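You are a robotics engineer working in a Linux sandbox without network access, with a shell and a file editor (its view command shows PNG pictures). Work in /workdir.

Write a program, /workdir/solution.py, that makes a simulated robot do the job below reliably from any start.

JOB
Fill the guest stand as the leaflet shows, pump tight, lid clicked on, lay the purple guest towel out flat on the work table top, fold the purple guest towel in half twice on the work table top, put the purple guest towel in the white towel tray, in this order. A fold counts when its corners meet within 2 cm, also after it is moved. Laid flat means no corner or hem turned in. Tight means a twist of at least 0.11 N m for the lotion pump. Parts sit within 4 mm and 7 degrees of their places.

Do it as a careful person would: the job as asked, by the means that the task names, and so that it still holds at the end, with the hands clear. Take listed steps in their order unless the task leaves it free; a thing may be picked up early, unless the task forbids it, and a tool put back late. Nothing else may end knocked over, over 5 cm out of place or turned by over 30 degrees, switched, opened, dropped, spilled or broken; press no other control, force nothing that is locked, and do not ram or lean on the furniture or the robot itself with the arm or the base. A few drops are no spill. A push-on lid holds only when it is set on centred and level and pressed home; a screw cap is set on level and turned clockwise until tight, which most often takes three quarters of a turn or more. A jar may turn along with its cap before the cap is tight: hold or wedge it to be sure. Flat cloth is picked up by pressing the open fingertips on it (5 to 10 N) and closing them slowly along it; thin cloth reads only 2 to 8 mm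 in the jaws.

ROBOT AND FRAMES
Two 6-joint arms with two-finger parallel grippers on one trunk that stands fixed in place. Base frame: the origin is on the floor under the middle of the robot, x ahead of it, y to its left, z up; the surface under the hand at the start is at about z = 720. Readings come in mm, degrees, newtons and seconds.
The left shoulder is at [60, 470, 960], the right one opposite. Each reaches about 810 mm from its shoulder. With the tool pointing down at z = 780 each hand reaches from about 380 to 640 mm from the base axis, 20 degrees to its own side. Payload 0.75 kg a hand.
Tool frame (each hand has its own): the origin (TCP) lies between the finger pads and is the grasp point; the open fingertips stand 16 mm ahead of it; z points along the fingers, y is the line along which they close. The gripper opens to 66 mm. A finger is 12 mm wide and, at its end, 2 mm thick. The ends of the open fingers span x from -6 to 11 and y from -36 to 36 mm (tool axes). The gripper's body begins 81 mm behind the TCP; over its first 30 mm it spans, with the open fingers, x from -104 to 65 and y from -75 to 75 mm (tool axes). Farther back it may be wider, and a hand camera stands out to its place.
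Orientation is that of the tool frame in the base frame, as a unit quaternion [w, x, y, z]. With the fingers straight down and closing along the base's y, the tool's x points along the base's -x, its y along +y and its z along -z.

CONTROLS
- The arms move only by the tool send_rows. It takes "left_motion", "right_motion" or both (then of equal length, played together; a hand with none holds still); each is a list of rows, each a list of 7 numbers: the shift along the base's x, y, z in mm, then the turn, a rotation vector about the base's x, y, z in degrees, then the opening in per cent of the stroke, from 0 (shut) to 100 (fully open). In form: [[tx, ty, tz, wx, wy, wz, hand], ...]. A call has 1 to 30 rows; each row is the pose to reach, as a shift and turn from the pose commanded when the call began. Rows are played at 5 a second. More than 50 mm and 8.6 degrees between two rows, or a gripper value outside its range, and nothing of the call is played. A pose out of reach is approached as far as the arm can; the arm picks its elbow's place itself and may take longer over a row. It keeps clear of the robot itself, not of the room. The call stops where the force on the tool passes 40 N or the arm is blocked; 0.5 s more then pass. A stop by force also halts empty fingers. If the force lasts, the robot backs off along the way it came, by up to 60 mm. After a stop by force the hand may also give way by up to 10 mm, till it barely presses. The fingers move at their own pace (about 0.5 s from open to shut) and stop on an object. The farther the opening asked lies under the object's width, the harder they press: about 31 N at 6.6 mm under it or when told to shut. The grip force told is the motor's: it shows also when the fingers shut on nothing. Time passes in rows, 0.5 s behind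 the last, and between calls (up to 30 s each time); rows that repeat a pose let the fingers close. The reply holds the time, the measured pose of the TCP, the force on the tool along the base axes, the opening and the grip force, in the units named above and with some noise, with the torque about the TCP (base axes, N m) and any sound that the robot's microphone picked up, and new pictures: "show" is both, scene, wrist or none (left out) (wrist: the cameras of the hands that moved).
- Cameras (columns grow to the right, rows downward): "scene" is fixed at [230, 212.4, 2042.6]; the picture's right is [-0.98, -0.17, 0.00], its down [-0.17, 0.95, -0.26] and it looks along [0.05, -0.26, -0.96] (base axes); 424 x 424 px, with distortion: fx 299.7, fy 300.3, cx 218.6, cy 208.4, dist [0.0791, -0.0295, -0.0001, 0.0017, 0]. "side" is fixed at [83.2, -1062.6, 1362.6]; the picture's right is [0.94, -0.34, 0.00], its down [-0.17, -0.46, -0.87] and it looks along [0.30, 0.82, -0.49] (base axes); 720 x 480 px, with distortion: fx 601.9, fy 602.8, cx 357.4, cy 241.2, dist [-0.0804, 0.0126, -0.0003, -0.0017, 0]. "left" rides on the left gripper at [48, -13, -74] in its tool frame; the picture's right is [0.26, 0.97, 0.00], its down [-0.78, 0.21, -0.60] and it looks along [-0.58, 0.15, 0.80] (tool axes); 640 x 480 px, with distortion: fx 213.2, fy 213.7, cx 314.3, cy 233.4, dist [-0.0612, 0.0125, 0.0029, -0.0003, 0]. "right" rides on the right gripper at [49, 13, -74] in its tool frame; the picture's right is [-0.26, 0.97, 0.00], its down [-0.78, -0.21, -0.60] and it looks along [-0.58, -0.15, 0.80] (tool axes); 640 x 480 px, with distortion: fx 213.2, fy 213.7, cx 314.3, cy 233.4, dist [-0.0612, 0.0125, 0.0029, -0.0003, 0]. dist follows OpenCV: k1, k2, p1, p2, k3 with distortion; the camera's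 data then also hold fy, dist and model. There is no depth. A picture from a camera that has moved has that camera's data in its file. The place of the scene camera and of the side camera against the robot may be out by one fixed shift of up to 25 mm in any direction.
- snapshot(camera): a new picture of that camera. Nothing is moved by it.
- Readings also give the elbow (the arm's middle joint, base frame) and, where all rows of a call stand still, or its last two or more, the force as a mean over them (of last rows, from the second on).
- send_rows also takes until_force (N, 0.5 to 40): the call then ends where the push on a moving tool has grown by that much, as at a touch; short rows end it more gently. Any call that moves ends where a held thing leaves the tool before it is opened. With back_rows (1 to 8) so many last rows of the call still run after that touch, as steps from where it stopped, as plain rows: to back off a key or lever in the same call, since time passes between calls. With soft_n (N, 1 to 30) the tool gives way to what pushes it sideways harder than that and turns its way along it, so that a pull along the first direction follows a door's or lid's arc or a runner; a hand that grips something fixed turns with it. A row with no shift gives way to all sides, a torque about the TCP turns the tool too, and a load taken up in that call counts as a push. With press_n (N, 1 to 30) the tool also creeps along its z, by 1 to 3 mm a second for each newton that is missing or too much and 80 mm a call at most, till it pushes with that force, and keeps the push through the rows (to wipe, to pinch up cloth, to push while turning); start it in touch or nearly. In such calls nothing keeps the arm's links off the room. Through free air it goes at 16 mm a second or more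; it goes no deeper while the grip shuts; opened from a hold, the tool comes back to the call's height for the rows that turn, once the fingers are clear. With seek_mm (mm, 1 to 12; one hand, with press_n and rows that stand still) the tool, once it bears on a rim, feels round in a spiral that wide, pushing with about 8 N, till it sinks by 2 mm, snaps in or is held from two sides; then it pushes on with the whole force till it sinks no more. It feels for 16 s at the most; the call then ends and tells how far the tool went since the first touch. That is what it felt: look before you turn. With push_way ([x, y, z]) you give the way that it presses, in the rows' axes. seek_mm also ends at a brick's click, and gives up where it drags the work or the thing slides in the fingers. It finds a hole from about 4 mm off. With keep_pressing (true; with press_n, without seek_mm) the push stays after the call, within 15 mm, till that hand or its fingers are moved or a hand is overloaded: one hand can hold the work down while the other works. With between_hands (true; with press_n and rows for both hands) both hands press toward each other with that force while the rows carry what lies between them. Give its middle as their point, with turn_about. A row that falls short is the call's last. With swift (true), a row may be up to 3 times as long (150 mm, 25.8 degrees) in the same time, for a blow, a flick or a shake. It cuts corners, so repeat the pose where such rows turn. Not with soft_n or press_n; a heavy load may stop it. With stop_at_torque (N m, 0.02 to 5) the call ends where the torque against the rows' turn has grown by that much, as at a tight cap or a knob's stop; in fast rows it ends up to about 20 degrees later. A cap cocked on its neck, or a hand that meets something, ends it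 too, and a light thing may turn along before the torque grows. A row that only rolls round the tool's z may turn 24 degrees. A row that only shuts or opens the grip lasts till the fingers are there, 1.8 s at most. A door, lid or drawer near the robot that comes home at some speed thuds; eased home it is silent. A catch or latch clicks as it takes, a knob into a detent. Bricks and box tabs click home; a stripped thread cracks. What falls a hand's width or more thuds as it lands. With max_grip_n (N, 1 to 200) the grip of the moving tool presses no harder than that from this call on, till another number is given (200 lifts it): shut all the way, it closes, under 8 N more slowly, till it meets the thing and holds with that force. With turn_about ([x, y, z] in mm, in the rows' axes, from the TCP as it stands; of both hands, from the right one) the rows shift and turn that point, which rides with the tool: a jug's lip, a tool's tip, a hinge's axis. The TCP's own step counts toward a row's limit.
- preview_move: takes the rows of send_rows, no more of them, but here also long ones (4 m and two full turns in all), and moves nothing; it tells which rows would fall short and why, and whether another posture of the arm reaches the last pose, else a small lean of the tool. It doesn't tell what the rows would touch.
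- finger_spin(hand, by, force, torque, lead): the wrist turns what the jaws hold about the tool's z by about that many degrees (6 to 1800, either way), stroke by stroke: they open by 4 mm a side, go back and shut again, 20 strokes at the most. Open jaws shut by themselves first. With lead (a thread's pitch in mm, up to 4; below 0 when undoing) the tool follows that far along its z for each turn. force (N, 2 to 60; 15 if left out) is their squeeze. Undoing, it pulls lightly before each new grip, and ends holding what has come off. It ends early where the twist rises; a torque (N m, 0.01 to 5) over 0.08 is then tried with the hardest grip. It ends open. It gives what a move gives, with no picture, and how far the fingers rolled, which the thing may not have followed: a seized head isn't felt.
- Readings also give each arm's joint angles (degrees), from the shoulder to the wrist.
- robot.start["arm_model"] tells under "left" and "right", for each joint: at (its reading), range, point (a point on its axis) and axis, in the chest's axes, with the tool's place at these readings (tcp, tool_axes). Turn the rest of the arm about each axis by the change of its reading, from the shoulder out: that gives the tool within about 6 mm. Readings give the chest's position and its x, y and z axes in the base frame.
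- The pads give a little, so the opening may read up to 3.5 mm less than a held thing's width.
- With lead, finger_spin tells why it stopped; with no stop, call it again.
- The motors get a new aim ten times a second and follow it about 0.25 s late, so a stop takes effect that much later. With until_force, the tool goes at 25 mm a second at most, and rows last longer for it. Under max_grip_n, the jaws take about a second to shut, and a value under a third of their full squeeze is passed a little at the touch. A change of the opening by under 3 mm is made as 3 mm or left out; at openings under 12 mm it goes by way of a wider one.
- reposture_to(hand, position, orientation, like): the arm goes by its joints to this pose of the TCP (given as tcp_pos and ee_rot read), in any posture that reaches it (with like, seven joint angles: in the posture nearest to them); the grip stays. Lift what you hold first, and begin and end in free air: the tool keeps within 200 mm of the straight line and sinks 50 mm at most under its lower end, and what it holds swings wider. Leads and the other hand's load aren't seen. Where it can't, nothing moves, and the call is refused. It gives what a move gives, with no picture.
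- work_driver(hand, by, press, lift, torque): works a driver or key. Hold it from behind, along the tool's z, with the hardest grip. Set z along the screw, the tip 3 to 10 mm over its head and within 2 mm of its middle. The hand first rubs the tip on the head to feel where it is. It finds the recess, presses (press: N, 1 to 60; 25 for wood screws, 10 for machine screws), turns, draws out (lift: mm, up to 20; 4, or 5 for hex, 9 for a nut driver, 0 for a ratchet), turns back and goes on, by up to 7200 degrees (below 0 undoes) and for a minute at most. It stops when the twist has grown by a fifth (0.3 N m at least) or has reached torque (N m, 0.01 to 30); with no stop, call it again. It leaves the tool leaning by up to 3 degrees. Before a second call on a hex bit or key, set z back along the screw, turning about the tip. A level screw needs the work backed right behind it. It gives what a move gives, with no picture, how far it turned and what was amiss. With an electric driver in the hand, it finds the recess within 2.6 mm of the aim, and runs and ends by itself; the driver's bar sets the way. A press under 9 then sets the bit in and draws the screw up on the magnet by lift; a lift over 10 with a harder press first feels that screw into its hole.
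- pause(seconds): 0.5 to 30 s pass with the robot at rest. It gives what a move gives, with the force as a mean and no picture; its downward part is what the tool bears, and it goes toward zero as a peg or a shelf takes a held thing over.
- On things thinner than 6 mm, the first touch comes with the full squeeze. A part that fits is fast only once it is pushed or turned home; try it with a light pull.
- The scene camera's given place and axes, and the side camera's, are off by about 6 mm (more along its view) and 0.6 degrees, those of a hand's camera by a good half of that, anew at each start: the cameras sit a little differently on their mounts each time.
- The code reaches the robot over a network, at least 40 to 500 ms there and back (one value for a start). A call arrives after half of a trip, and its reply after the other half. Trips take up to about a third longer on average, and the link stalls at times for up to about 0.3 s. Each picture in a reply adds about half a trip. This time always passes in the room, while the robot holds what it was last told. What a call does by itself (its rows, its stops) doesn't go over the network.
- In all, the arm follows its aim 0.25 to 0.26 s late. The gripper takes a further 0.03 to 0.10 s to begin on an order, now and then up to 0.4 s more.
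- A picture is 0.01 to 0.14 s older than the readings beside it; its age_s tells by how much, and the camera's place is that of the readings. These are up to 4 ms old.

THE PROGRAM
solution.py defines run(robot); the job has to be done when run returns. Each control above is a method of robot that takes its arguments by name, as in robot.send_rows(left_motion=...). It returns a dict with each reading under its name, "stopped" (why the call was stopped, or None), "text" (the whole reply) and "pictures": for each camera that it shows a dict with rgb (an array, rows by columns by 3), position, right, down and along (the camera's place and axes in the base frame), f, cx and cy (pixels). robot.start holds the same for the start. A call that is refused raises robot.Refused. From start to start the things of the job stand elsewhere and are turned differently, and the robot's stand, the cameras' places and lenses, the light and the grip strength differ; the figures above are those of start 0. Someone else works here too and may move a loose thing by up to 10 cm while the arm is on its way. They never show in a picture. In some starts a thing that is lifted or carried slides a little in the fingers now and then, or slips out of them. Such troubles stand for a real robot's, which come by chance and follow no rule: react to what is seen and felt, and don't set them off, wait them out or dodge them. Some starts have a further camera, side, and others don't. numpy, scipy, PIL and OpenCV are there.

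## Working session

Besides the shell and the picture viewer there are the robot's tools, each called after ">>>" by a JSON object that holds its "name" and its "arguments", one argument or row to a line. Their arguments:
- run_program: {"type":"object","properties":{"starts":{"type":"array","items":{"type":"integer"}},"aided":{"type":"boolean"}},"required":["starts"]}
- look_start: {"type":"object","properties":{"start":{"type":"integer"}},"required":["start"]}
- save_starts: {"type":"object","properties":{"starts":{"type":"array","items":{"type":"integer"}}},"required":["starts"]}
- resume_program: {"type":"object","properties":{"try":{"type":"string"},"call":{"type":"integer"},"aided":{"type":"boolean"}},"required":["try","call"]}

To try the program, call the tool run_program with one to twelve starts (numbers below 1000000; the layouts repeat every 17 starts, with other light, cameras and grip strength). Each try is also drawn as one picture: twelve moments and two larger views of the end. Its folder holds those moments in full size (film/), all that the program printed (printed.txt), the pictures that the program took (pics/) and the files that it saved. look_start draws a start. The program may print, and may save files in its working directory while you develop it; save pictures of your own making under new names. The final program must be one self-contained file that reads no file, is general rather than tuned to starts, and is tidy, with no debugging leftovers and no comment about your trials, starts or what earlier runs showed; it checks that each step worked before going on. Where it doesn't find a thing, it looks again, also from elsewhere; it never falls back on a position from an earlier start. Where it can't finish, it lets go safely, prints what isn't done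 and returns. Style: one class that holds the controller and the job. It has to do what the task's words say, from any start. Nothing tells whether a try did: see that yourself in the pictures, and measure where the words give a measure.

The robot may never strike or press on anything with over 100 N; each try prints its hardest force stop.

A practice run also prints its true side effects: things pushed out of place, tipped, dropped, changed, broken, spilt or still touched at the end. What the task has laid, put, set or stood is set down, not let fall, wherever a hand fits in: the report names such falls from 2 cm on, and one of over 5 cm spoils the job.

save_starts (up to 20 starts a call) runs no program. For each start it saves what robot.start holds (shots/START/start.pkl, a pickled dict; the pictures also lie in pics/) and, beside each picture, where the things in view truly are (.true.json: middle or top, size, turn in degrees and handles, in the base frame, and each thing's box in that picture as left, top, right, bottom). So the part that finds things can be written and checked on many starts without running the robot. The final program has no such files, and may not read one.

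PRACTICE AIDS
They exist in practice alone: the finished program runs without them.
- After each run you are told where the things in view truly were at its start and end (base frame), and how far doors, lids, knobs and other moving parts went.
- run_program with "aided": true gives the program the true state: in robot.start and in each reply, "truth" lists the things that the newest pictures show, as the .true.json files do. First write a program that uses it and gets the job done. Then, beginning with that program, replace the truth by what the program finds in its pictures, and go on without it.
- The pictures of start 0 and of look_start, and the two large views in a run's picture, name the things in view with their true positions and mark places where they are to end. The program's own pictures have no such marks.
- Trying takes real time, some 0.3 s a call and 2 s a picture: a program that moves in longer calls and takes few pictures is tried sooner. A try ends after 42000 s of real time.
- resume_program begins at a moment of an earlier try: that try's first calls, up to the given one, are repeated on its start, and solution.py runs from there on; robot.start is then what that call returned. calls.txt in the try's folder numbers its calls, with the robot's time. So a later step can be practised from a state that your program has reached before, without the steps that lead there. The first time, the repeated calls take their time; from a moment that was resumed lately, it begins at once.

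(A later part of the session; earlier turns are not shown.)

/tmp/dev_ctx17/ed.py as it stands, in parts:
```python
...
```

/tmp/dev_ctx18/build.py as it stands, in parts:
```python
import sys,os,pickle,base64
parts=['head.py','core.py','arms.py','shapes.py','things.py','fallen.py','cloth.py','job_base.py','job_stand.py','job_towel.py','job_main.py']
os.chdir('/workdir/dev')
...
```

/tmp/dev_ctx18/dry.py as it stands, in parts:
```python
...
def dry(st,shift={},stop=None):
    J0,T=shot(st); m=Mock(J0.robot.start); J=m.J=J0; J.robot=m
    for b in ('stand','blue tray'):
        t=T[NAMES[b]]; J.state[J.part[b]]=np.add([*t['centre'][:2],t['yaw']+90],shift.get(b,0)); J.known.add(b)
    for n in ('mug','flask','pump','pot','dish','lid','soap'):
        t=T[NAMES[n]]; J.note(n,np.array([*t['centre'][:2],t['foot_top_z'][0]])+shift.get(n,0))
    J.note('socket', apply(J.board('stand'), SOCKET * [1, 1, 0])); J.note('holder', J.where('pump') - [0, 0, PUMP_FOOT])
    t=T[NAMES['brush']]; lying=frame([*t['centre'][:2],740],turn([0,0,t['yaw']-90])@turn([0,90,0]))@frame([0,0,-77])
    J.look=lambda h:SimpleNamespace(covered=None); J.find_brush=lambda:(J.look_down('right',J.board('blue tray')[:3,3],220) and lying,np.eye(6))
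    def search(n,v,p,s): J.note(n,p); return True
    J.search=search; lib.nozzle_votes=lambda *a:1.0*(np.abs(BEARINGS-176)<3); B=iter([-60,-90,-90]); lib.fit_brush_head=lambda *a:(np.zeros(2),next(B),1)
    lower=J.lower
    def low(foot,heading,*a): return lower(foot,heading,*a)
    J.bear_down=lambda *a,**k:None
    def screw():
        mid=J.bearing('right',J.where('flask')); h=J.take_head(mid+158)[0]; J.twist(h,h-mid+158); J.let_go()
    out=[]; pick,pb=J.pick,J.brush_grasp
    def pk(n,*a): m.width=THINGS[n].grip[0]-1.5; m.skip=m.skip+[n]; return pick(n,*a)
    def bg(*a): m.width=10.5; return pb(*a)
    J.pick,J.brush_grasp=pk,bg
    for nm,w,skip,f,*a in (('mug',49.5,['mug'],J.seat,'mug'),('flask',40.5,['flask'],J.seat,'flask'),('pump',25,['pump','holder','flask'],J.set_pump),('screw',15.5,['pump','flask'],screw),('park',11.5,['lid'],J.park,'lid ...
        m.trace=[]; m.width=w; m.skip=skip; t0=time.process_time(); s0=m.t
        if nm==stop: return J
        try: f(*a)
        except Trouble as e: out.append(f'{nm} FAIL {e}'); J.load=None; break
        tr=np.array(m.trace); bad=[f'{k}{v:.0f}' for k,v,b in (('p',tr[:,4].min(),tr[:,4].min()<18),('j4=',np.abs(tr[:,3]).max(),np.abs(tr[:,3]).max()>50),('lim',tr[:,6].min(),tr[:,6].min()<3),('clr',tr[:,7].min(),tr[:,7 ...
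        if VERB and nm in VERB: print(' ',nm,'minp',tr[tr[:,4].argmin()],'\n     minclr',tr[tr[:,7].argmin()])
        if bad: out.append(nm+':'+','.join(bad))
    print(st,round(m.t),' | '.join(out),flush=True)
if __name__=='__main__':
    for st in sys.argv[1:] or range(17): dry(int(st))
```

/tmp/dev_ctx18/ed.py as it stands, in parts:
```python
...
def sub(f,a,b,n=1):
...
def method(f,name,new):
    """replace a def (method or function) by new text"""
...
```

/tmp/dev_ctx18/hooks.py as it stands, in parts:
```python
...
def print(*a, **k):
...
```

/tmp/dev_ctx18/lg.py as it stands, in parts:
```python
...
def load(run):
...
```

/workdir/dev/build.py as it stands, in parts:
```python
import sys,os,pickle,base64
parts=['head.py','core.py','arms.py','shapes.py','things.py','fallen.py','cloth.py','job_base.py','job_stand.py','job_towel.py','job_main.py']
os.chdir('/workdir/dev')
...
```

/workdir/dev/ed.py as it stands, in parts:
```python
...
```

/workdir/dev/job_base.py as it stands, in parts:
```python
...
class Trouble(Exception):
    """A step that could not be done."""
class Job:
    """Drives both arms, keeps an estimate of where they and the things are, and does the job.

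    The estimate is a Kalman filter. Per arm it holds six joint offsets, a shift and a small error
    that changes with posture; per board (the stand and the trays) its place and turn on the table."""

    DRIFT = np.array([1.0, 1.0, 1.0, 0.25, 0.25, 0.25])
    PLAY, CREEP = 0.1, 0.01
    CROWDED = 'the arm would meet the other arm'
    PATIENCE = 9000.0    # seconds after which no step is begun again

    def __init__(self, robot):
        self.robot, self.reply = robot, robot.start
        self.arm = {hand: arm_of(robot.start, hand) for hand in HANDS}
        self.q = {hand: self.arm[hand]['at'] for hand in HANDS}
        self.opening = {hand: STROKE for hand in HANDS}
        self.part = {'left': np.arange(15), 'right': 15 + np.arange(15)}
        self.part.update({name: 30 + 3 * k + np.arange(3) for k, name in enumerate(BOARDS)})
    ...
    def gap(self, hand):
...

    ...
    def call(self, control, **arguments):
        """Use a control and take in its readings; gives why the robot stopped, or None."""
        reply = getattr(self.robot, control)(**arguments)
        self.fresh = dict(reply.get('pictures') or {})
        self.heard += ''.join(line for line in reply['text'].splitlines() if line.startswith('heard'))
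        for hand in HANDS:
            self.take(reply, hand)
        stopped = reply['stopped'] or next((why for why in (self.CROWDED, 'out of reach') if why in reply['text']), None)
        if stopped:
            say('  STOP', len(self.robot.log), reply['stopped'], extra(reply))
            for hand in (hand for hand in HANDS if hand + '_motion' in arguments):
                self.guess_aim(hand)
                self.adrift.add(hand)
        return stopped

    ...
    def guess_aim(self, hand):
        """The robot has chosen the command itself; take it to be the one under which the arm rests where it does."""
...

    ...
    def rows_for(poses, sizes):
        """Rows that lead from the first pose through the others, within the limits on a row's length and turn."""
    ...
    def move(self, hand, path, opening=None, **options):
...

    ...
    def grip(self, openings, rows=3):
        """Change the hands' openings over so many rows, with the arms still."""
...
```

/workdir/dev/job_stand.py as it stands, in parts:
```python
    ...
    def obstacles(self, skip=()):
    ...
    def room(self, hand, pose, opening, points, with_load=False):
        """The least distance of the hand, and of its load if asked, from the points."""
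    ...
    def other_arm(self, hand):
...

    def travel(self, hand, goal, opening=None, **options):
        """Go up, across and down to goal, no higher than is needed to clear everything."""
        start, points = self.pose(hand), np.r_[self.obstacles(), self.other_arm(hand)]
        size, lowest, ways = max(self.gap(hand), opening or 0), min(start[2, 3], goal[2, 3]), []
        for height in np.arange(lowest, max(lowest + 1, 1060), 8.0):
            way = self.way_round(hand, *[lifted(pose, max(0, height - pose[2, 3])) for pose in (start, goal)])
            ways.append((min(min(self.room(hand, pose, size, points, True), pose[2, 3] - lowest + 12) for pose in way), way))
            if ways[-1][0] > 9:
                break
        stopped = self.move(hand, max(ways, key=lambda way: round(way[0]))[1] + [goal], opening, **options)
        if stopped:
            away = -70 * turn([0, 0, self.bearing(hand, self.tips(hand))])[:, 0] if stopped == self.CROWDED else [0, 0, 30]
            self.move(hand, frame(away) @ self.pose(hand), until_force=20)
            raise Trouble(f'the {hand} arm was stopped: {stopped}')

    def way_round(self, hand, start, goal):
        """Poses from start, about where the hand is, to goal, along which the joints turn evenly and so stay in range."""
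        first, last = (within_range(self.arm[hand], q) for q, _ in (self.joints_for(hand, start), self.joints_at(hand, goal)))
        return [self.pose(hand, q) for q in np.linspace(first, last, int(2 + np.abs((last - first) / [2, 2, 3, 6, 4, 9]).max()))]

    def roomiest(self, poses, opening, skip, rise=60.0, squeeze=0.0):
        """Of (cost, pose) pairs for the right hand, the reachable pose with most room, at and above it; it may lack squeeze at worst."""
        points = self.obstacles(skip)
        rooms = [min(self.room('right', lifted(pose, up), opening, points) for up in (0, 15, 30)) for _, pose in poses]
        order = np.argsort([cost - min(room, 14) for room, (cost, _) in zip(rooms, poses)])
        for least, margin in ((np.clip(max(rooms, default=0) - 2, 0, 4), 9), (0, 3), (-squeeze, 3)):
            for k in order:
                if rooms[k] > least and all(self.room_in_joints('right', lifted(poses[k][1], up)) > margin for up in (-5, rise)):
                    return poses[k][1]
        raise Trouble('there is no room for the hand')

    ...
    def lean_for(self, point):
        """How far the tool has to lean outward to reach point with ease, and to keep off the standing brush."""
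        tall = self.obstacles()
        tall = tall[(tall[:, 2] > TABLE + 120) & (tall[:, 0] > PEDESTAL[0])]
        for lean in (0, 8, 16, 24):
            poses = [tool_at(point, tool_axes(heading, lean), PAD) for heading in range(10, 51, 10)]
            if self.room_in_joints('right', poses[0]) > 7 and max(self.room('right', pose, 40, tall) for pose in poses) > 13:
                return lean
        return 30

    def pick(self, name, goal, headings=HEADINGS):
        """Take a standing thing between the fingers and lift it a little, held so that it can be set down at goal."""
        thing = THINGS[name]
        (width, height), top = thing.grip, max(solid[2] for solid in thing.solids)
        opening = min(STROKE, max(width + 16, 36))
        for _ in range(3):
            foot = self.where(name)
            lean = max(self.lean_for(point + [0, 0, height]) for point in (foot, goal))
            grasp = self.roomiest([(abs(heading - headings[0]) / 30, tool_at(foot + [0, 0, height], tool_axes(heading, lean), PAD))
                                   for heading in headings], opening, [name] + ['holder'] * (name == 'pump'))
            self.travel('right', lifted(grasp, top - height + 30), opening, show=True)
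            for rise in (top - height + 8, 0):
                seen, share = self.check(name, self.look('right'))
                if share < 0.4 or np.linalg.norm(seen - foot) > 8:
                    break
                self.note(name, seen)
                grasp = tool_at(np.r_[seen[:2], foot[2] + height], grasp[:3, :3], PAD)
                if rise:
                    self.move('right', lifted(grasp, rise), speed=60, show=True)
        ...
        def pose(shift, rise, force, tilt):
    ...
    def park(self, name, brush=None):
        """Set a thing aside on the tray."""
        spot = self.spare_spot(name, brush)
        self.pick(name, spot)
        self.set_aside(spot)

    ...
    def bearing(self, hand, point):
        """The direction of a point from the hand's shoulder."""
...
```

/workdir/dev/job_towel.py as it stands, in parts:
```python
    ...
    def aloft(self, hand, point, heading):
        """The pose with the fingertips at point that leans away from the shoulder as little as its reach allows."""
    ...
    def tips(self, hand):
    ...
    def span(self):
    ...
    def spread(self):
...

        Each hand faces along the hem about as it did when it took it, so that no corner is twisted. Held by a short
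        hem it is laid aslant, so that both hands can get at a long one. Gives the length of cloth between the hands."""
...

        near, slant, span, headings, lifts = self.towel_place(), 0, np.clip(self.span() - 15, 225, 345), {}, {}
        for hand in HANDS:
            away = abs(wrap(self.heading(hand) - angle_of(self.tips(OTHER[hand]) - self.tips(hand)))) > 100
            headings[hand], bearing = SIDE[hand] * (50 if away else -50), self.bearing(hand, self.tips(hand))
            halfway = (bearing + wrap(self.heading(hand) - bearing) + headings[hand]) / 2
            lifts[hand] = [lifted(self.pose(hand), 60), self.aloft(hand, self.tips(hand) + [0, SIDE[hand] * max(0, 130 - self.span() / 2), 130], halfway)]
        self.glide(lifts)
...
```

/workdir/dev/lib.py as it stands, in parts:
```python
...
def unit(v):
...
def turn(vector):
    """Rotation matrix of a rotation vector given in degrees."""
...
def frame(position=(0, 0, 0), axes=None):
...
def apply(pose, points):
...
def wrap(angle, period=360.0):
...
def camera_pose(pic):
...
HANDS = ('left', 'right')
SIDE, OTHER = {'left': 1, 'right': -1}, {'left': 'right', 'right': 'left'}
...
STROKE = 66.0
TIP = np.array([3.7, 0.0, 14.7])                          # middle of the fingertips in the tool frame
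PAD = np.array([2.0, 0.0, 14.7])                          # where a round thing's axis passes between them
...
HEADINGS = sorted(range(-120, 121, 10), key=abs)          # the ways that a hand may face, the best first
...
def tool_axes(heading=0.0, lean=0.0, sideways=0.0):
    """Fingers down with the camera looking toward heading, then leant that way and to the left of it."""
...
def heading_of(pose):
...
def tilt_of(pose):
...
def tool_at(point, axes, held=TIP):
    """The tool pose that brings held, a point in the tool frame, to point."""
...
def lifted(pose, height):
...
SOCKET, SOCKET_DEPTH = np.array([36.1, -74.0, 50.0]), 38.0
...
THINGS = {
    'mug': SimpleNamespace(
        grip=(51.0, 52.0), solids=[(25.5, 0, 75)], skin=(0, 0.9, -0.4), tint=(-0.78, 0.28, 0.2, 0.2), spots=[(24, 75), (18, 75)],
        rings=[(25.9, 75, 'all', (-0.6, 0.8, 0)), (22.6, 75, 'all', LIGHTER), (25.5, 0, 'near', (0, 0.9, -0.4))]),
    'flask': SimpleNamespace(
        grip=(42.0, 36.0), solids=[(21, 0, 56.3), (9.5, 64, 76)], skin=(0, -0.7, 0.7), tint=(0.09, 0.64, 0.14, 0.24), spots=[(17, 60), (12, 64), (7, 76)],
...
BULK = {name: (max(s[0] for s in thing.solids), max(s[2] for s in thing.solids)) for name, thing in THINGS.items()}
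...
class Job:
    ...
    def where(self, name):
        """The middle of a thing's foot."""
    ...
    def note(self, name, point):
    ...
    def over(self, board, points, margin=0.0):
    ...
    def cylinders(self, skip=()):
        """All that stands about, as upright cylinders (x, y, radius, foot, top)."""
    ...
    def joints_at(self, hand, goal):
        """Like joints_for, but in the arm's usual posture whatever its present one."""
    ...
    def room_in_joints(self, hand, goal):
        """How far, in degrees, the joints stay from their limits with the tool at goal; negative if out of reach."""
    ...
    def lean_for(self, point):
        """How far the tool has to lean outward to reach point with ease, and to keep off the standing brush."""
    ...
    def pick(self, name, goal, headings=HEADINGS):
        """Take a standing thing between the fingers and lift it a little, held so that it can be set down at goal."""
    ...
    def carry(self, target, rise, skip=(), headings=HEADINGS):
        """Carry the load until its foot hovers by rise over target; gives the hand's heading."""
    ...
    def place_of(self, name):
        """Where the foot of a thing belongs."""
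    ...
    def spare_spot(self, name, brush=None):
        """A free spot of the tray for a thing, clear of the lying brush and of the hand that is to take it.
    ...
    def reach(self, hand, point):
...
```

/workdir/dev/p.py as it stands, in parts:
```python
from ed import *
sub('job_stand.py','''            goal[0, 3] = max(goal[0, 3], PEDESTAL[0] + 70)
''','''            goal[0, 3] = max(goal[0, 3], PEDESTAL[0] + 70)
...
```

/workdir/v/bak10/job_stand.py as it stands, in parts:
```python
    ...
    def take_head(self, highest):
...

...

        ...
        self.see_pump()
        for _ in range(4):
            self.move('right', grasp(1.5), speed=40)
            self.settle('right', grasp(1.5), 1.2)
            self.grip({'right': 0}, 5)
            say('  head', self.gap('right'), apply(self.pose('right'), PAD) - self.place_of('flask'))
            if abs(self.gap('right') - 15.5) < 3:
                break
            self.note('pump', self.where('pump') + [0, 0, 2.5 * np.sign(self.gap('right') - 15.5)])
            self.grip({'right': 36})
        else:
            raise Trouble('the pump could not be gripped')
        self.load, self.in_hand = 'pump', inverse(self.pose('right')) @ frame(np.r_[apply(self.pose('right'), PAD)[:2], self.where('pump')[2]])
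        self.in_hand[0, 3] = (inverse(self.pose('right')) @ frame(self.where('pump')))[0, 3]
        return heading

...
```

```bash
cd /workdir/dev; cat > t126.py <<'E'
"""map of where a shifted thing can be picked and carried: python t126.py layout name [step]"""
from dry import *
import copy
ORDER=['mug','flask','pump','lid0','brush','pot','dish','lid','soap']
def state(st,name):
    J=dry(st,stop='mug')
    for n in ORDER[:ORDER.index(name)]:
        if n=='lid0': J.note('lid',J.spare_spot('lid'))
        elif n=='brush': J.note('brush',J.where('socket')+[0,0,SOCKET[2]-SOCKET_DEPTH])
        else: J.note(n,J.place_of(n))
    return J
def trial(J,name,foot):
    m=J.robot; q=dict(m.q); keep=copy.deepcopy((J.stands,J.q,J.aim,J.goal,J.opening,J.reply)); r=dict(m.r)
    J.note(name,foot); m.trace=[]; m.skip=[name]+['holder','flask']*(name=='pump')+['pot']*(name=='lid')+['dish']*(name=='soap')
    try:
        stage='P'; J.pick(name,J.place_of(name)); stage='C'; J.carry(J.place_of(name)+[0,0,6*(name in('pump','lid'))],22,m.skip)
        tr=np.array(m.trace); res='.' if tr[:,7].min()>-3 and tr[:,6].min()>0 else 'x' if tr[:,7].min()<=-3 else 'j'
    except Trouble as e: res=stage
    J.stands,J.q,J.aim,J.goal,J.opening,J.reply=keep; m.q=q; m.r=r; J.load=None; J.astray={}
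    return res
def chart(st,name,step=16,span=64):
    J=state(st,name); f0=J.where(name); rad=BULK[name][0]; rows=[]
    for dx in range(span,-span-1,-step):
        row=''
        for dy in range(span,-span-1,-step):
            f=f0+[dx,dy,0]
            free=all(np.hypot(f[0]-x,f[1]-y)>r+rad for x,y,r,_,_ in J.cylinders([name])) and J.over('blue tray',f,-rad-6)
            row+=trial(J,name,f) if free else ' '
        rows.append(row)
    return f'{st} {name} {f0[:2]}',rows
if __name__=='__main__':
    J=state(13,'pot'); print(J.where('lid'),trial(J,'pot',np.array([259,-556,725.]))); J.note('lid',np.array([327,-522,725.])); print(trial(J,'pot',np.array([259,-556,725.])))
    from multiprocessing import Pool
    jobs=[(int(s),n) for s in sys.argv[1].split(',') for n in sys.argv[2].split(',')]
    with Pool(2) as p: R=p.starmap(chart,jobs)
    for i in range(0,len(R),6):
        print(''.join('%-26s'%r[0] for r in R[i:i+6]))
        for k in range(len(R[0][1])): print(''.join('%-26s'%('|'+' '.join(r[1][k])+'|') for r in R[i:i+6]))
E
time timeout 570 python t126.py 13,4 mug,flask,pot,dish,lid,soap
```

```text
[ 324. -526.  725.] .
.
13 mug [ 326. -488.]      13 flask [ 261. -472.]    13 pot [ 266. -533.]      13 dish [ 325. -415.]     13 lid [ 324. -526.]      13 soap [ 260. -415.]     
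|                 |       |        . . . . .|       |.                |       |                 |       |                 |       |        . . . . .|       
|                 |       |        . . . .  |       |.                |       |                 |       |                 |       |        . . . . .|       
|                 |       |      . . .      |       |.                |       |                 |       |                 |       |        . . . . .|       
|                 |       |      . . .      |       |. .         .    |       |                 |       |                 |       |        . . . . .|       
|      . . . .    |       |        . .      |       |. . . . . . .    |       |        . . . .  |       |. . . . .        |       |        . . . . .|       
|      . . .      |       |      . . .      |       |. . . . . . .    |       |          . . .  |       |. . . . .        |       |        . . . . .|       
|                 |       |      . . . .    |       |P P P P P P P    |       |              . .|       |. . . . . .      |       |        P P P P .|       
|                 |       |                 |       |                 |       |              . .|       |. . . . . . .    |       |                 |       
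|                 |       |                 |       |                 |       |                .|       |  . . . . . .    |       |                 |       
4 mug [ 316. -406.]       4 flask [ 250. -395.]     4 pot [ 260. -455.]       4 dish [ 309. -333.]      4 lid [ 317. -444.]       4 soap [ 244. -338.]      
|                 |       |        . . . .  |       |.                |       |                 |       |                 |       |        . . . . .|       
|                 |       |        . . .    |       |.                |       |                 |       |                 |       |        . . . . .|       
|                 |       |      . . .      |       |.                |       |                 |       |                 |       |        . . . . .|       
|                 |       |      . . .      |       |. .       . .    |       |                 |       |                 |       |        . . . . .|       
|      . . . .    |       |        . .      |       |. . . . . . .    |       |        . . . .  |       |. . . . .        |       |        . . . . .|       
|      . . .      |       |        . .      |       |P . P P P P .    |       |            . .  |       |. . . . .        |       |        P P P P x|       
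|                 |       |      . . . .    |       |P P P P . P .    |       |              . .|       |. . . . . .      |       |        P P P P P|       
|                 |       |  P              |       |P P P P          |       |                .|       |. . . . . . . .  |       |                 |       
|                 |       |                 |       |                 |       |                .|       |  . . . . . . .  |       |                 |       
real	1m24.574s
user	2m14.935s
sys	0m0.176s
```

```bash
cd /workdir/dev; cat > t127.py <<'E'
from t126 import *
J=state(4,'pot'); print(J.arm['right']['range'].T, THINGS['pot'].grip)
for p in ([260,-455],[260,-485],[259,-556],[250,-395],[244,-338],[230,-470]):
    print(p,[(lean,round(J.room_in_joints('right',tool_at(np.r_[p,725+THINGS['pot'].grip[1]],tool_axes(10,lean),PAD)),1)) for lean in (-16,-8,0,8,16,24)], J.joints_at('right',tool_at(np.r_[p,752],tool_axes(10,0),PAD))[0])
for st in (4,13):
    J=state(st,'pot'); print(st,J.lean_for(J.place_of('pot')+[0,0,27]),J.lean_for(J.spare_spot('pot')+[0,0,27]),J.spare_spot('pot'))
E
python t127.py; python - <<'E'
import glob,json,numpy as np
np.set_printoptions(suppress=True,precision=2,linewidth=200)
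for s in (225,234):
  print(s)
  last=None
  for f in sorted(glob.glob(f'../runs/067_start{s}/pics/*_right.json')):
    j=json.load(open(f))
    if j['position'][0]<330 and (last is None or np.linalg.norm(np.array(j['along'])-last)>.05): print(f[-14:-11],np.round(j['position']),np.array(j['along']))
    last=np.array(j['along'])
E
```

```text
[[-175. -104.   24. -175.    8. -175.]
 [ 175.   70.  178.  175.  126.  175.]] (46.0, 21.0)
[260, -455] [(-16, np.float64(30.6)), (-8, np.float64(20.8)), (0, np.float64(10.2)), (8, np.float64(-1.5)), (16, np.float64(-15.5)), (24, np.float64(-32.0))] [  4.   8. 152.  -0.  20.  -6.]
[260, -485] [(-16, np.float64(30.3)), (-8, np.float64(20.6)), (0, np.float64(10.2)), (8, np.float64(-0.9)), (16, np.float64(0.2)), (24, np.float64(-31.4))] [ -4.   8. 152.  -0.  20. -14.]
[259, -556] [(-16, np.float64(30.6)), (-8, np.float64(21.3)), (0, np.float64(11.9)), (8, np.float64(3.5)), (16, np.float64(3.0)), (24, np.float64(8.7))] [-23.  10. 149.  -0.  21. -33.]
[250, -395] [(-16, np.float64(30.9)), (-8, np.float64(21.1)), (0, np.float64(10.6)), (8, np.float64(-0.7)), (16, np.float64(-15.5)), (24, np.float64(-31.0))] [ 21.   8. 151.   0.  20.  11.]
[244, -338] [(-16, np.float64(32.5)), (-8, np.float64(22.9)), (0, np.float64(12.9)), (8, np.float64(3.2)), (16, np.float64(0.8)), (24, np.float64(7.2))] [ 35.  11. 147.   0.  22.  25.]
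[230, -470] [(-16, np.float64(26.9)), (-8, np.float64(17.3)), (0, np.float64(6.8)), (8, np.float64(-4.5)), (16, np.float64(-19.8)), (24, np.float64(-38.1))] [  0.   5. 158.  -0.  17. -10.]
4 8 0 [ 291. -392.  725.]
13 8 0 [ 303. -472.  725.]
225
000 [ 237. -426. 1089.] [ 0.57 -0.15 -0.81]
005 [ 268. -388.  920.] [ 0.6  -0.16 -0.78]
024 [ 221. -350.  921.] [ 0.37 -0.48 -0.8 ]
045 [ 317. -485.  926.] [ 0.47 -0.17 -0.87]
047 [ 270. -503.  911.] [ 0.6   0.19 -0.78]
174 [ 283. -475.  845.] [ 0.47  0.41 -0.78]
181 [ 269. -405.  935.] [ 0.47 -0.16 -0.87]
182 [ 270. -364.  850.] [-0.16 -0.88 -0.45]
194 [ 262. -408.  936.] [ 0.47 -0.16 -0.87]
196 [ 269. -392.  859.] [-0.15 -0.88 -0.45]
198 [ 254. -482.  987.] [ 0.47 -0.17 -0.86]
199 [ 241. -573.  850.] [ 0.19  0.87 -0.45]
234
000 [ 296. -462. 1134.] [ 0.56 -0.15 -0.81]
006 [ 276. -475.  919.] [ 0.59 -0.13 -0.79]
029 [ 234. -431.  921.] [ 0.39 -0.48 -0.79]
062 [ 324. -565.  928.] [ 0.46 -0.16 -0.87]
063 [ 274. -578.  913.] [ 0.59  0.1  -0.8 ]
159 [ 288. -551.  845.] [ 0.49  0.35 -0.8 ]
166 [ 279. -486.  939.] [ 0.46 -0.16 -0.87]
167 [ 230. -499.  887.] [ 0.45 -0.42 -0.79]
175 [ 305. -551.  853.] [-0.58 -0.1  -0.81]
183 [ 277. -483.  940.] [ 0.46 -0.17 -0.87]
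184 [ 300. -478.  849.] [-0.69 -0.28 -0.67]
```

```bash
cd /workdir/dev; cp -r /workdir/dev /tmp/dev_ctx19; python ed.py job_stand.py let_go; grep -n "self.pick(\|lean_for\|CROWDED" job_*.py
cat > /tmp/p19c.py <<'E'
from ed import *
sub('job_stand.py',"""            if self.room_in_joints('right', poses[0]) > 7 and max(self.room('right', pose, 40, tall) for pose in poses) > 13:
                return lean""","""            reached = self.reach('right', point) < 350 or self.room_in_joints('right', poses[0]) > 7
            if reached and max(self.room('right', pose, 40, tall) for pose in poses) > 13:
                return lean""")
sub('job_stand.py','''    def pick(self, name, goal, headings=HEADINGS):
        """Take a standing thing between the fingers and lift it a little, held so that it can be set down at goal."""''','''    def pick(self, name, goal, headings=HEADINGS, other_leans=()):
        """Take a standing thing between the fingers, held so that it can be set down at goal.

        Where the hand has no room for that, the thing is first moved to a spare spot."""''')
sub('job_stand.py',"""        for _ in range(3):
            foot = self.where(name)
            lean = max(self.lean_for(point + [0, 0, height]) for point in (foot, goal))
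            grasp = self.roomiest([(abs(heading - headings[0]) / 30, tool_at(foot + [0, 0, height], tool_axes(heading, lean), PAD))
                                   for heading in headings], opening, [name] + ['holder'] * (name == 'pump'))
""","""        for _ in range(4):
            foot = self.where(name)
            best = max(self.lean_for(point + [0, 0, height]) for point in (foot, goal))
            poses = [(abs(heading - headings[0]) / 30 + abs(lean - best) / 2, tool_at(foot + [0, 0, height], tool_axes(heading, lean), PAD))
                     for heading, lean in product(headings, (best, *other_leans))]
            try:
                grasp = self.roomiest(poses, opening, [name] + ['holder'] * (name == 'pump'))
            except Trouble:
                if other_leans or name == 'pump':
                    raise
                self.park(name)
                continue
""")
sub('job_stand.py',"        self.pick(name, spot)\n","        self.pick(name, spot, other_leans=(0, -8, -16, -24))\n")
sub('job_base.py',"    CROWDED = 'the arm would meet the other arm'\n","    CROWDED, CORNERED = 'the arm would meet the other arm', \"the arm would meet the robot's body\"\n")
sub('job_base.py',"(self.CROWDED, 'out of reach')","(self.CROWDED, self.CORNERED, 'out of reach')")
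E
PYTHONPATH=. python /tmp/p19c.py; grep -h "STOP" ../runs/05[4-9]*/log.txt ../runs/06[1-5]*/log.txt | sed -E 's/[0-9.]+/N/g' | cut -c1-210 | sort | uniq -c | sort -rn | head -30
```

```text
    def let_go(self):
        """Open the fingers and draw the hand up clear of the load; within the dish's rim they have hardly room to open."""
        name, top = self.load, BULK[self.load][1]
        self.move('right', self.pose('right'))
        self.note(name, self.load_foot())
        self.load = None
        if name == 'soap' and self.tips('right')[2] < self.where('dish')[2] + BULK['dish'][1] + 3:
            self.grip({'right': self.gap('right') + 4.5}, 4)
            self.move('right', lifted(self.pose('right'), 8), speed=30)
        self.grip({'right': min(STROKE, self.gap('right') + 14)}, 4)
        if name == 'pump' and tilt_of(self.pose('right')) < 145:    # a finger may be under the nozzle
            self.move('right', self.pose('right') @ frame([0, 0, -35]), speed=40)
        self.move('right', lifted(self.pose('right'), self.where(name)[2] + top + 15 - self.tips('right')[2]), speed=70, show=True)

job_base.py:17:    CROWDED = 'the arm would meet the other arm'
job_base.py:104:        stopped = reply['stopped'] or next((why for why in (self.CROWDED, 'out of reach') if why in reply['text']), None)
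job_stand.py:160:            away = -70 * turn([0, 0, self.bearing(hand, self.tips(hand))])[:, 0] if stopped == self.CROWDED else [0, 0, 30]
job_stand.py:182:    def lean_for(self, point):
job_stand.py:199:            lean = max(self.lean_for(point + [0, 0, height]) for point in (foot, goal))
job_stand.py:444:        self.pick(name, self.place_of(name))
job_stand.py:509:        self.pick(name, spot)
job_stand.py:513:        self.pick('soap', self.place_of('soap'))
job_stand.py:521:        self.pick('lid', self.place_of('lid'))
job_stand.py:576:        self.pick('pump', self.place_of('pump'), [nozzle + side for side in (30, 15, 0, -20)])
    130   STOP N the held thing left the tool []
     74   STOP N stopped in row N (right hand): the held thing left the tool; the commanded pose is now the measured one ['stopped in row N (right hand): the held thing left the tool; the commanded pose is now the meas
     73   STOP N stopped in row N (left hand): the held thing left the tool; the commanded pose is now the measured one ['stopped in row N (left hand): the held thing left the tool; the commanded pose is now the measur
     47   STOP N stopped in row N (right hand): the force on the tool changed by as much as was asked; the commanded pose now lies on the row's line, as far along as the tool got ["stopped in row N (right hand): the fo
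     33   STOP N stopped in row N (right hand): the torque grew by the amount asked; the commanded pose is now the measured one ['stopped in row N (right hand): the torque grew by the amount asked; the commanded pose i
     28   STOP N stopped in row N (right hand): it sank and bears again, or is held from two sides; the commanded pose is now the measured one ['the right tool went since the first touch: [N, N, -N]', 'heard: snap', 's
     20   STOP N stopped in row N (right hand): the force on the tool passed its limit at N N (the readings are from after the stop); the commanded pose is now the measured one ['stops so far: N, the hardest at N N', '
     13   STOP N None ['right hand out of reach, approached as far as the arm can: row N (row N: the arm would meet the other arm; short by N mm and N degrees)']
     12   STOP N stopped in row N (right hand): it sank and bears again, or is held from two sides; the commanded pose is now the measured one ['the right tool went since the first touch: [N, -N, -N]', 'heard: snap', '
     11   STOP N stopped in row N (right hand): the held thing left the tool; the commanded pose is now the measured one ['stops so far: N, the hardest at N N', 'stopped in row N (right hand): the held thing left the t
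     11   STOP N stopped in row N (right hand): it sank and bears again, or is held from two sides; the commanded pose is now the measured one ['the right tool went since the first touch: [-N, N, -N]', 'heard: snap', '
      6   STOP N None ["right hand out of reach, approached as far as the arm can: row N (row N: the arm would meet the robot's body; short by N mm and N degrees)"]
      5   STOP N stopped in row N (right hand): it sank and bears again, or is held from two sides; the commanded pose is now the measured one ['the right tool went since the first touch: [-N, -N, -N]', 'heard: snap', 
      5   STOP N stopped in row N (left hand): the held thing left the tool; the commanded pose is now the measured one ['stops so far: N, the hardest at N N', 'stopped in row N (left hand): the held thing left the too
      4   STOP N the held thing left the tool ['stops so far: N, the hardest at N N']
      4   STOP N stopped in row N (left hand): the held thing left the tool; the commanded pose is now the measured one ['stops so far: N', 'stopped in row N (left hand): the held thing left the tool; the commanded pos
      4   STOP N stopped in row N (left hand): the arm was blocked; the commanded pose is now the measured one ['stops so far: N', 'stopped in row N (left hand): the arm was blocked; the commanded pose is now the measu
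      3   STOP N stopped in row N (right hand): the arm was blocked (hand on the other arm); the commanded pose is now the measured one ['stops so far: N', 'stopped in row N (right hand): the arm was blocked (hand on t
      2   STOP N stopped in row N (right hand): the held thing left the tool; the commanded pose is now the measured one ['stops so far: N', 'stopped in row N (right hand): the held thing left the tool; the commanded p
      2   STOP N stopped in row N (left hand): the force on the tool passed its limit at N N (the readings are from after the stop); the commanded pose is now the measured one ['stops so far: N, the hardest at N N', 's
      2   STOP N stopped in row N (left hand): the force on the tool passed its limit at N N (the readings are from after the stop) (hand on the other arm); the commanded pose is now the measured one ['stops so far: N,
      2   STOP N None ['left hand out of reach, approached as far as the arm can: row N (row N: the arm would meet the other arm; short by N mm and N degrees)']
      2   STOP N None ["left hand out of reach, approached as far as the arm can: row N (row N: the arm would meet the robot's body; short by N mm and N degrees)", 'stops so far: N, the hardest at N N']
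      1   STOP N stopped in row N (right hand): the force on the tool changed by as much as was asked; the commanded pose now lies on the row's line, as far along as the tool got ['stops so far: N, the hardest at N N',
      1   STOP N stopped in row N (right hand): it sank and bears again, or is held from two sides; the commanded pose is now the measured one ['the right tool went since the first touch: [N, -N, -N]', 'stopped in row 
      1   STOP N None ['left hand out of reach, approached as far as the arm can: row N (row N: the arm is stretched; short by N mm and N degrees)', 'stops so far: N']
      1   STOP N None ["left hand out of reach, approached as far as the arm can: row N (row N: the arm would meet the robot's body; short by N mm and N degrees)"]
```

```bash
cd /workdir/dev; cat > t128.py <<'E'
"""tool poses from the pictures of a final run: t128.py run first last"""
import glob,json,sys,numpy as np
from lib import *
np.set_printoptions(suppress=True,precision=0,linewidth=200)
M={'left':frame([48,-13,-74],np.array([[0.26,0.97,0],[-0.78,0.21,-0.6],[-0.58,0.15,0.8]]).T),'right':frame([49,13,-74],np.array([[-0.26,0.97,0],[-0.78,-0.21,-0.6],[-0.58,-0.15,0.8]]).T)}
def tools(run,a=0,b=1e9):
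    for n,f in sorted((int(f.split('/')[-1].split('_')[0]),f) for f in glob.glob(f'../runs/{run}/pics/*t.json')):
        if a<=n<=b:
            h=f.split('_')[-1][:-5]; T=camera_pose(json.load(open(f)))@np.linalg.inv(M[h]); yield n,h,T
if __name__=='__main__':
    print(' '.join('%d%s%s h%.0f t%.0f;'%(n,h[0],str(apply(T,TIP).round().astype(int).tolist()).replace(' ',''),heading_of(T),180-tilt_of(T)) for n,h,T in tools(sys.argv[1],int(sys.argv[2]),int(sys.argv[3]))))
E
python t128.py 067_start235 285 480
```

```text
286l[363,18,721] h-17 t3; 289l[368,20,740] h-17 t3; 291r[556,-42,802] h59 t28; 294r[548,-27,730] h44 t39; 296r[545,-28,746] h45 t39; 307l[289,11,733] h-30 t4; 307r[391,-254,731] h-32 t2; 308l[284,8,733] h-30 t4; 308r[371,-252,732] h-32 t0; 310l[274,5,812] h-30 t4; 310r[358,-247,809] h-32 t0; 313r[365,-75,967] h-2 t10; 314r[459,-246,976] h-2 t10; 316l[528,-18,801] h-35 t35; 318l[528,-26,723] h-36 t37; 320l[523,-31,741] h-37 t37; 323r[287,-12,798] h-167 t19; 326r[296,1,725] h47 t2; 328r[302,1,748] h47 t2; 345r[371,-51,1027] h4 t2; 346r[460,-48,994] h1 t26; 348l[502,76,799] h-78 t5; 351l[530,69,721] h-86 t19; 353l[530,61,743] h-87 t19; 355r[546,-149,802] h98 t1; 358r[563,-138,725] h98 t17; 360r[560,-137,742] h98 t17; 369l[289,1,733] h-31 t3; 369r[379,-240,735] h69 t2; 370l[285,3,732] h-31 t4; 370r[370,-237,731] h68 t1; 372l[272,1,812] h-31 t4; 372r[360,-236,813] h68 t1; 374r[368,-77,971] h-2 t10; 375r[483,-85,999] h1 t26; 376r[437,-34,985] h24 t10; 378l[509,104,800] h-152 t7; 382l[546,90,730] h-159 t28; 384l[545,87,749] h-160 t28; 385r[257,-10,795] h-156 t27; 387r[260,-4,724] h-176 t24; 389r[260,-3,742] h-175 t23; 398l[295,-4,739] h-31 t4; 398r[376,-231,737] h-30 t2; 399l[289,-3,734] h-31 t4; 399r[365,-232,730] h-31 t0; 401l[272,-9,813] h-32 t4; 401r[356,-230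,813] h-31 t0; 403r[367,-74,973] h-1 t9; 404r[426,-68,980] h-1 t10; 406l[256,-84,797] h45 t9; 409l[277,-70,725] h-32 t7; 411l[278,-70,746] h-32 t7; 413r[343,-255,799] h33 t8; 415r[315,-230,723] h71 t2; 417r[316,-229,743] h71 t2; 426l[287,6,734] h-31 t4; 426r[373,-237,735] h69 t1; 428l[275,0,812] h-31 t4; 428r[362,-232,815] h69 t1; 430r[369,-73,970] h-2 t10; 431r[434,-72,985] h-1 t10; 433l[419,86,799] h-91 t4; 435r[366,-73,972] h-1 t10; 436r[434,-70,982] h-1 t10; 438l[419,88,799] h-90 t4; 441r[362,-74,972] h-1 t10; 442r[435,-68,981] h-1 t10; 443r[523,-223,800] h36 t0; 445r[534,-219,724] h119 t2; 447r[537,-216,745] h119 t3; 456r[352,-205,815] h89 t1; 457r[364,-73,972] h-1 t10; 458r[428,-67,984] h-1 t10; 461l[478,-11,800] h172 t26; 464l[497,-13,728] h-13 t35; 466l[496,-13,744] h-13 t36; 467l[496,-12,800] h-12 t33; 469l[506,-19,728] h-17 t39; 472l[508,-19,746] h-16 t39; 474r[344,-210,800] h64 t0; 476r[357,-202,726] h71 t1; 478r[357,-199,744] h70 t2;
```

View /workdir/runs/067_start235/film.png

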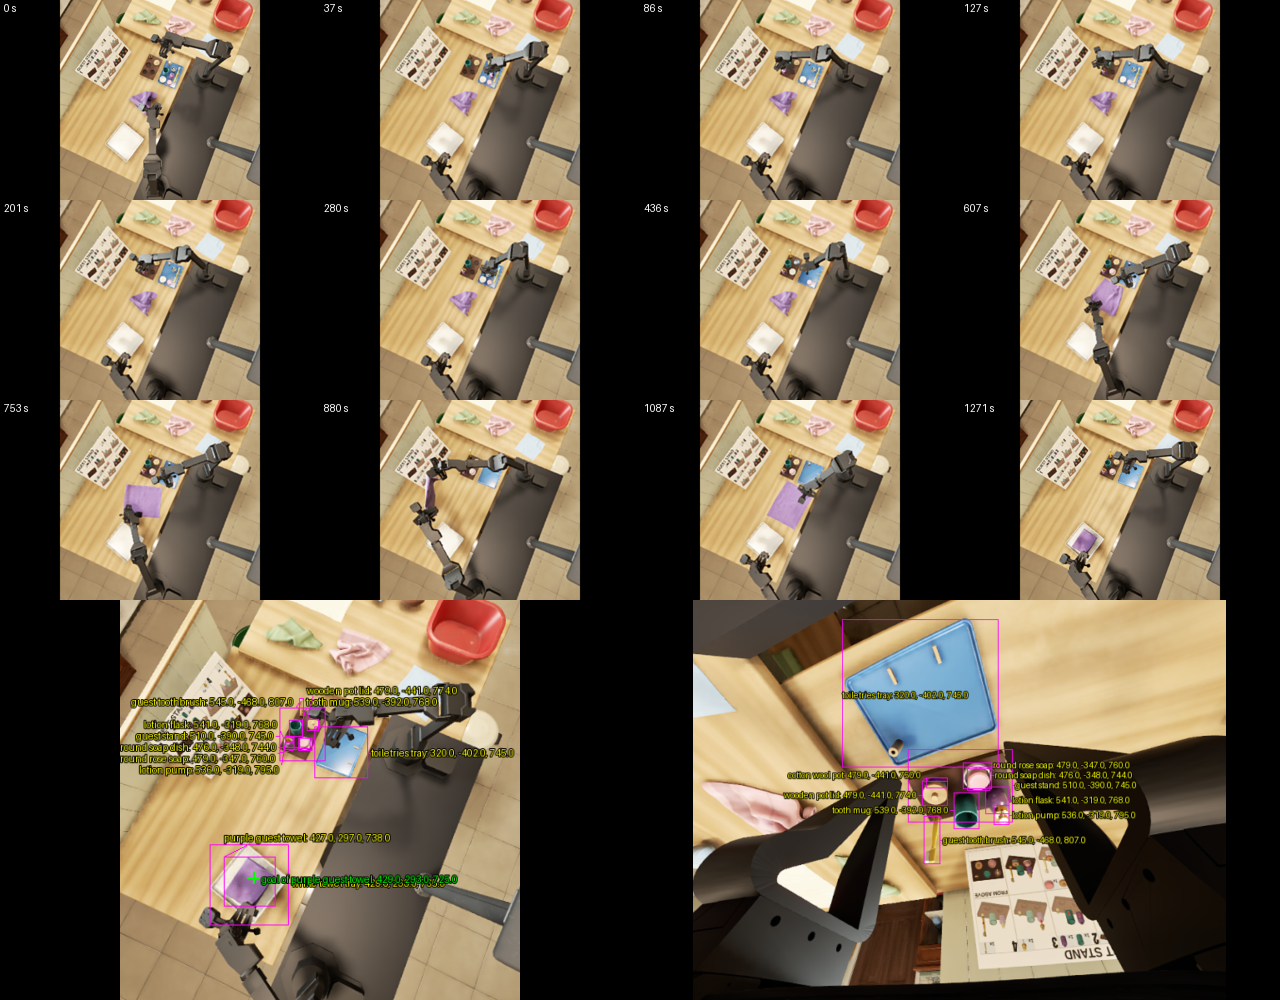

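```bash
cd /workdir/dev; cat > /tmp/p19d.py <<'E'
from ed import *
method('job_stand.py','travel','''    def travel(self, hand, goal, opening=None, **options):
        """Go to goal over all that is in the way; a hand that is too close to the robot's body backs off and goes on."""
        for _ in range(2):
            stopped = self.move(hand, self.way_over(hand, goal, max(self.gap(hand), opening or 0)), opening, **options)
            if not stopped:
                return
            self.back_off(hand, stopped)
            if stopped != self.CORNERED:
                break
        raise Trouble(f'the {hand} arm was stopped: {stopped}')

    def back_off(self, hand, stopped):
        """Get away from what has stopped a hand, by plain rows: allowing for its trail might first lead closer."""
        inward = -70 * turn([0, 0, self.bearing(hand, self.tips(hand))])[:, 0]
        away = {self.CROWDED: inward, self.CORNERED: [10, 0, 30]}.get(stopped, [0, 0, 30])
        rows = self.rows_for([frame(shift) for shift in np.linspace(np.zeros(3), away, 6)], [self.opening[hand] * 100 / STROKE] * 5)
        self.call('send_rows', until_force=20, **{hand + '_motion': rows})
        self.guess_aim(hand)
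        self.adrift.add(hand)

    def way_over(self, hand, goal, opening):
        """Poses that lead up, across and down to goal, no higher than is needed to clear everything."""
        start, points = self.pose(hand), np.r_[self.obstacles(), self.other_arm(hand)]
        lowest, ways = min(start[2, 3], goal[2, 3]), []
        for height in np.arange(lowest, max(lowest + 1, 1060), 8.0):
            way = self.way_round(hand, *[lifted(pose, max(0, height - pose[2, 3])) for pose in (start, goal)])
            ways.append((min(min(self.room(hand, pose, opening, points, True), pose[2, 3] - lowest + 12) for pose in way), way))
            if ways[-1][0] > 9:
                break
        return max(ways, key=lambda way: round(way[0]))[1] + [goal]''')
sub('job_towel.py',"""        for hand in HANDS:
            away = abs(wrap(self.heading(hand) - angle_of""","""        left, right = map(self.tips, HANDS)
        middle, apart = (left + right) / 2 + [0, 0, 130], unit(unit(left - right) + [0, 1, 0]) * max(130, self.span() / 2)
        middle[1] = max(middle[1], (middle[1] + near[1]) / 2)
        for hand in HANDS:
            away = abs(wrap(self.heading(hand) - angle_of""")
sub('job_towel.py',"self.aloft(hand, self.tips(hand) + [0, SIDE[hand] * max(0, 130 - self.span() / 2), 130], halfway)]","self.aloft(hand, middle + SIDE[hand] * apart, halfway)]")
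E
PYTHONPATH=. python /tmp/p19d.py; python build.py; time timeout 560 python t126.py 13,4 mug,flask,pot,dish,lid,soap
```

```text
[ 324. -526.  725.] .
.multiprocessing.pool.RemoteTraceback: 
"""
Traceback (most recent call last):
  File "/workdir/dev/lib.py", line 1418, in pick
    grasp = self.roomiest(poses, opening, [name] + ['holder'] * (name == 'pump'))
  File "/workdir/dev/lib.py", line 1390, in roomiest
    raise Trouble('there is no room for the hand')
lib.Trouble: there is no room for the hand

During handling of the above exception, another exception occurred:

Traceback (most recent call last):
  File "/workdir/dev/t126.py", line 28, in chart
    row+=trial(J,name,f) if free else ' '
         ~~~~~^^^^^^^^^^
  File "/workdir/dev/t126.py", line 16, in trial
    stage='P'; J.pick(name,J.place_of(name)); stage='C'; J.carry(J.place_of(name)+[0,0,6*(name in('pump','lid'))],22,m.skip)
               ~~~~~~^^^^^^^^^^^^^^^^^^^^^^^
  File "/workdir/dev/dry.py", line 47, in pk
    def pk(n,*a): m.width=THINGS[n].grip[0]-1.5; m.skip=m.skip+[n]; return pick(n,*a)
                                                                           ~~~~^^^^^^
  File "/workdir/dev/lib.py", line 1422, in pick
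    self.park(name)
    ~~~~~~~~~^^^^^^
  File "/workdir/dev/lib.py", line 1731, in park
    self.pick(name, spot, other_leans=(0, -8, -16, -24))
    ~~~~~~~~~^^^^^^^^^^^^^^^^^^^^^^^^^^^^^^^^^^^^^^^^^^^
TypeError: dry.<locals>.pk() got an unexpected keyword argument 'other_leans'
"""

The above exception was the direct cause of the following exception:

Traceback (most recent call last):
  File "/workdir/dev/t126.py", line 35, in <module>
    with Pool(2) as p: R=p.starmap(chart,jobs)
                         ~~~~~~~~~^^^^^^^^^^^^
TypeError: dry.<locals>.pk() got an unexpected keyword argument 'other_leans'

real	1m32.524s
user	2m28.226s
sys	0m0.218s
```

```bash
cd /workdir/dev; python t128.py 067_start224 395 900; echo; python t128.py 067_start228 470 900; python ed.py cloth.py layer_corners stack_of
```

```text
395l[333,142,733] h-87 t4; 395r[323,-174,739] h93 t2; 397l[301,141,814] h-88 t4; 397r[290,-170,822] h92 t2; 399r[361,-57,990] h-1 t3; 400r[297,37,993] h-0 t23; 402l[346,167,865] h-2 t5; 404l[357,161,723] h-4 t3; 407l[353,154,742] h-4 t3; 408l[357,69,838] h-2 t5; 409l[362,-52,764] h-8 t7; 410l[356,-79,740] h-10 t14; 411l[356,-83,739] h-10 t14; 413l[348,-131,815] h-11 t22; 415l[349,-131,815] h-11 t22; 416l[363,52,863] h-3 t5; 418r[322,-133,816] h44 t12; 420l[367,51,863] h-2 t5; 422l[363,31,721] h-4 t6; 425l[364,25,746] h-4 t7; 428l[461,412,741] h-11 t4; 429l[462,409,741] h-12 t4; 432l[469,409,843] h-12 t4; 433l[485,333,970] h-2 t12; 434l[378,319,802] h25 t10;

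471l[357,-145,823] h-1 t28; 472l[342,27,864] h4 t6; 474r[307,-135,804] h49 t11; 476l[346,31,875] h0 t5; 478l[344,12,726] h-3 t8; 481l[342,9,745] h-3 t9; 484l[520,371,745] h-30 t7; 485l[518,365,744] h-31 t5; 488l[521,366,845] h-31 t5; 489l[511,299,966] h-3 t10; 490l[425,293,795] h17 t8;
def layer_corners(view, point, axes, level):
    """The corners of the folded towel's layers that show from above point: where two hems end together."""
    steps = np.arange(-45, 70, 0.5)
    points = point + steps[:, None, None] * axes[0] + steps[None, :, None] * axes[1]
    pixels = project(view.pic, view.cam, np.dstack([points, np.full(points.shape[:2], level)]))
    shown = sample(1 - view.hidden, pixels, cv2.BORDER_CONSTANT) > 0
    cloth = shown & (sample(purple(view.tint), pixels) > 0.5)
    cloth = cv2.morphologyEx(cloth.astype(np.uint8), cv2.MORPH_OPEN, np.ones((5, 5), np.uint8))
    if not cloth.any():
        return np.zeros((0, 2))
    image = sample(np.sqrt(view.pic['rgb'].astype(np.float32) + 5), pixels)
    image = cv2.GaussianBlur(image, (0, 0), 1.3) - cv2.GaussianBlur(image, (0, 0), 5)
    runs = [hem_runs(*(part.swapaxes(0, k) for part in (image, cloth, shown))).swapaxes(0, k).copy() for k in (0, 1)]
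    around = [widened(run, 9, 9) for run in runs]
    return np.concatenate([points[(runs[k] > 14) & (runs[k] >= around[k]) & (around[1 - k] > 7)] + 1.5 * axes[1 - k] for k in (0, 1)])


def stack_of(fold, outward):
    """Where the corners of the twice folded towel belong, and the two ways that its hems run from there."""
    axes = np.array([[outward[1], -outward[0]], outward])
    return fold - [HALF_STRIP, FOLDED] @ axes + 5 * axes.sum(0), axes
```

```bash
cd /workdir/dev; sed -i 's/def pk(n,\*a): \(.*\) return pick(n,\*a)/def pk(n,*a,**k): \1 return pick(n,*a,**k)/' dry.py; (timeout 900 python t126.py 13,4 mug,flask,pot,dish,lid,soap > /tmp/t126.out 2>&1 &); python - <<'E'
import cv2,numpy as np
ims=[]
for r,n in (('224','418_right'),('224','434_left'),('228','474_right'),('228','490_left')):
    im=cv2.imread(f'../runs/067_start{r}/pics/{n}.png')[0:230,230:490]; im=cv2.resize(im,None,fx=2.4,fy=2.4,interpolation=cv2.INTER_CUBIC); cv2.putText(im,r+' '+n,(5,18),0,0.6,(0,0,255),2); ims.append(im)
cv2.imwrite('/workdir/v/b.png',np.vstack([np.hstack(ims[:2]),np.hstack(ims[2:])]))
E
python ed.py cloth.py hem_runs
```

```text
def hem_runs(image, cloth, shown):
    """For each cell of a picture of cloth, how far (mm) a sharp edge runs on from it along the rows."""
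    slope = np.linalg.norm(cv2.GaussianBlur(np.gradient(image, axis=0), (7, 1), 0), axis=2)
    edge = (slope > 4.5 * np.median(slope[cloth > 0])) & (slope >= widened(slope, 7, 1)) & \
        (slope > 0.35 * widened(slope, 19, 1)) & shown & (widened(cloth, 9, 9) > 0)
    edge, run = widened(edge.astype(np.uint8), 3, 1), np.zeros_like(slope)
    for k in range(run.shape[1] - 2, -1, -1):
        run[:, k] = (widened(run[:, k + 1], 1 + 2 * (k % 2), 1)[:, 0] + 0.5) * (0.6 + 0.4 * edge[:, k])
    return run
```

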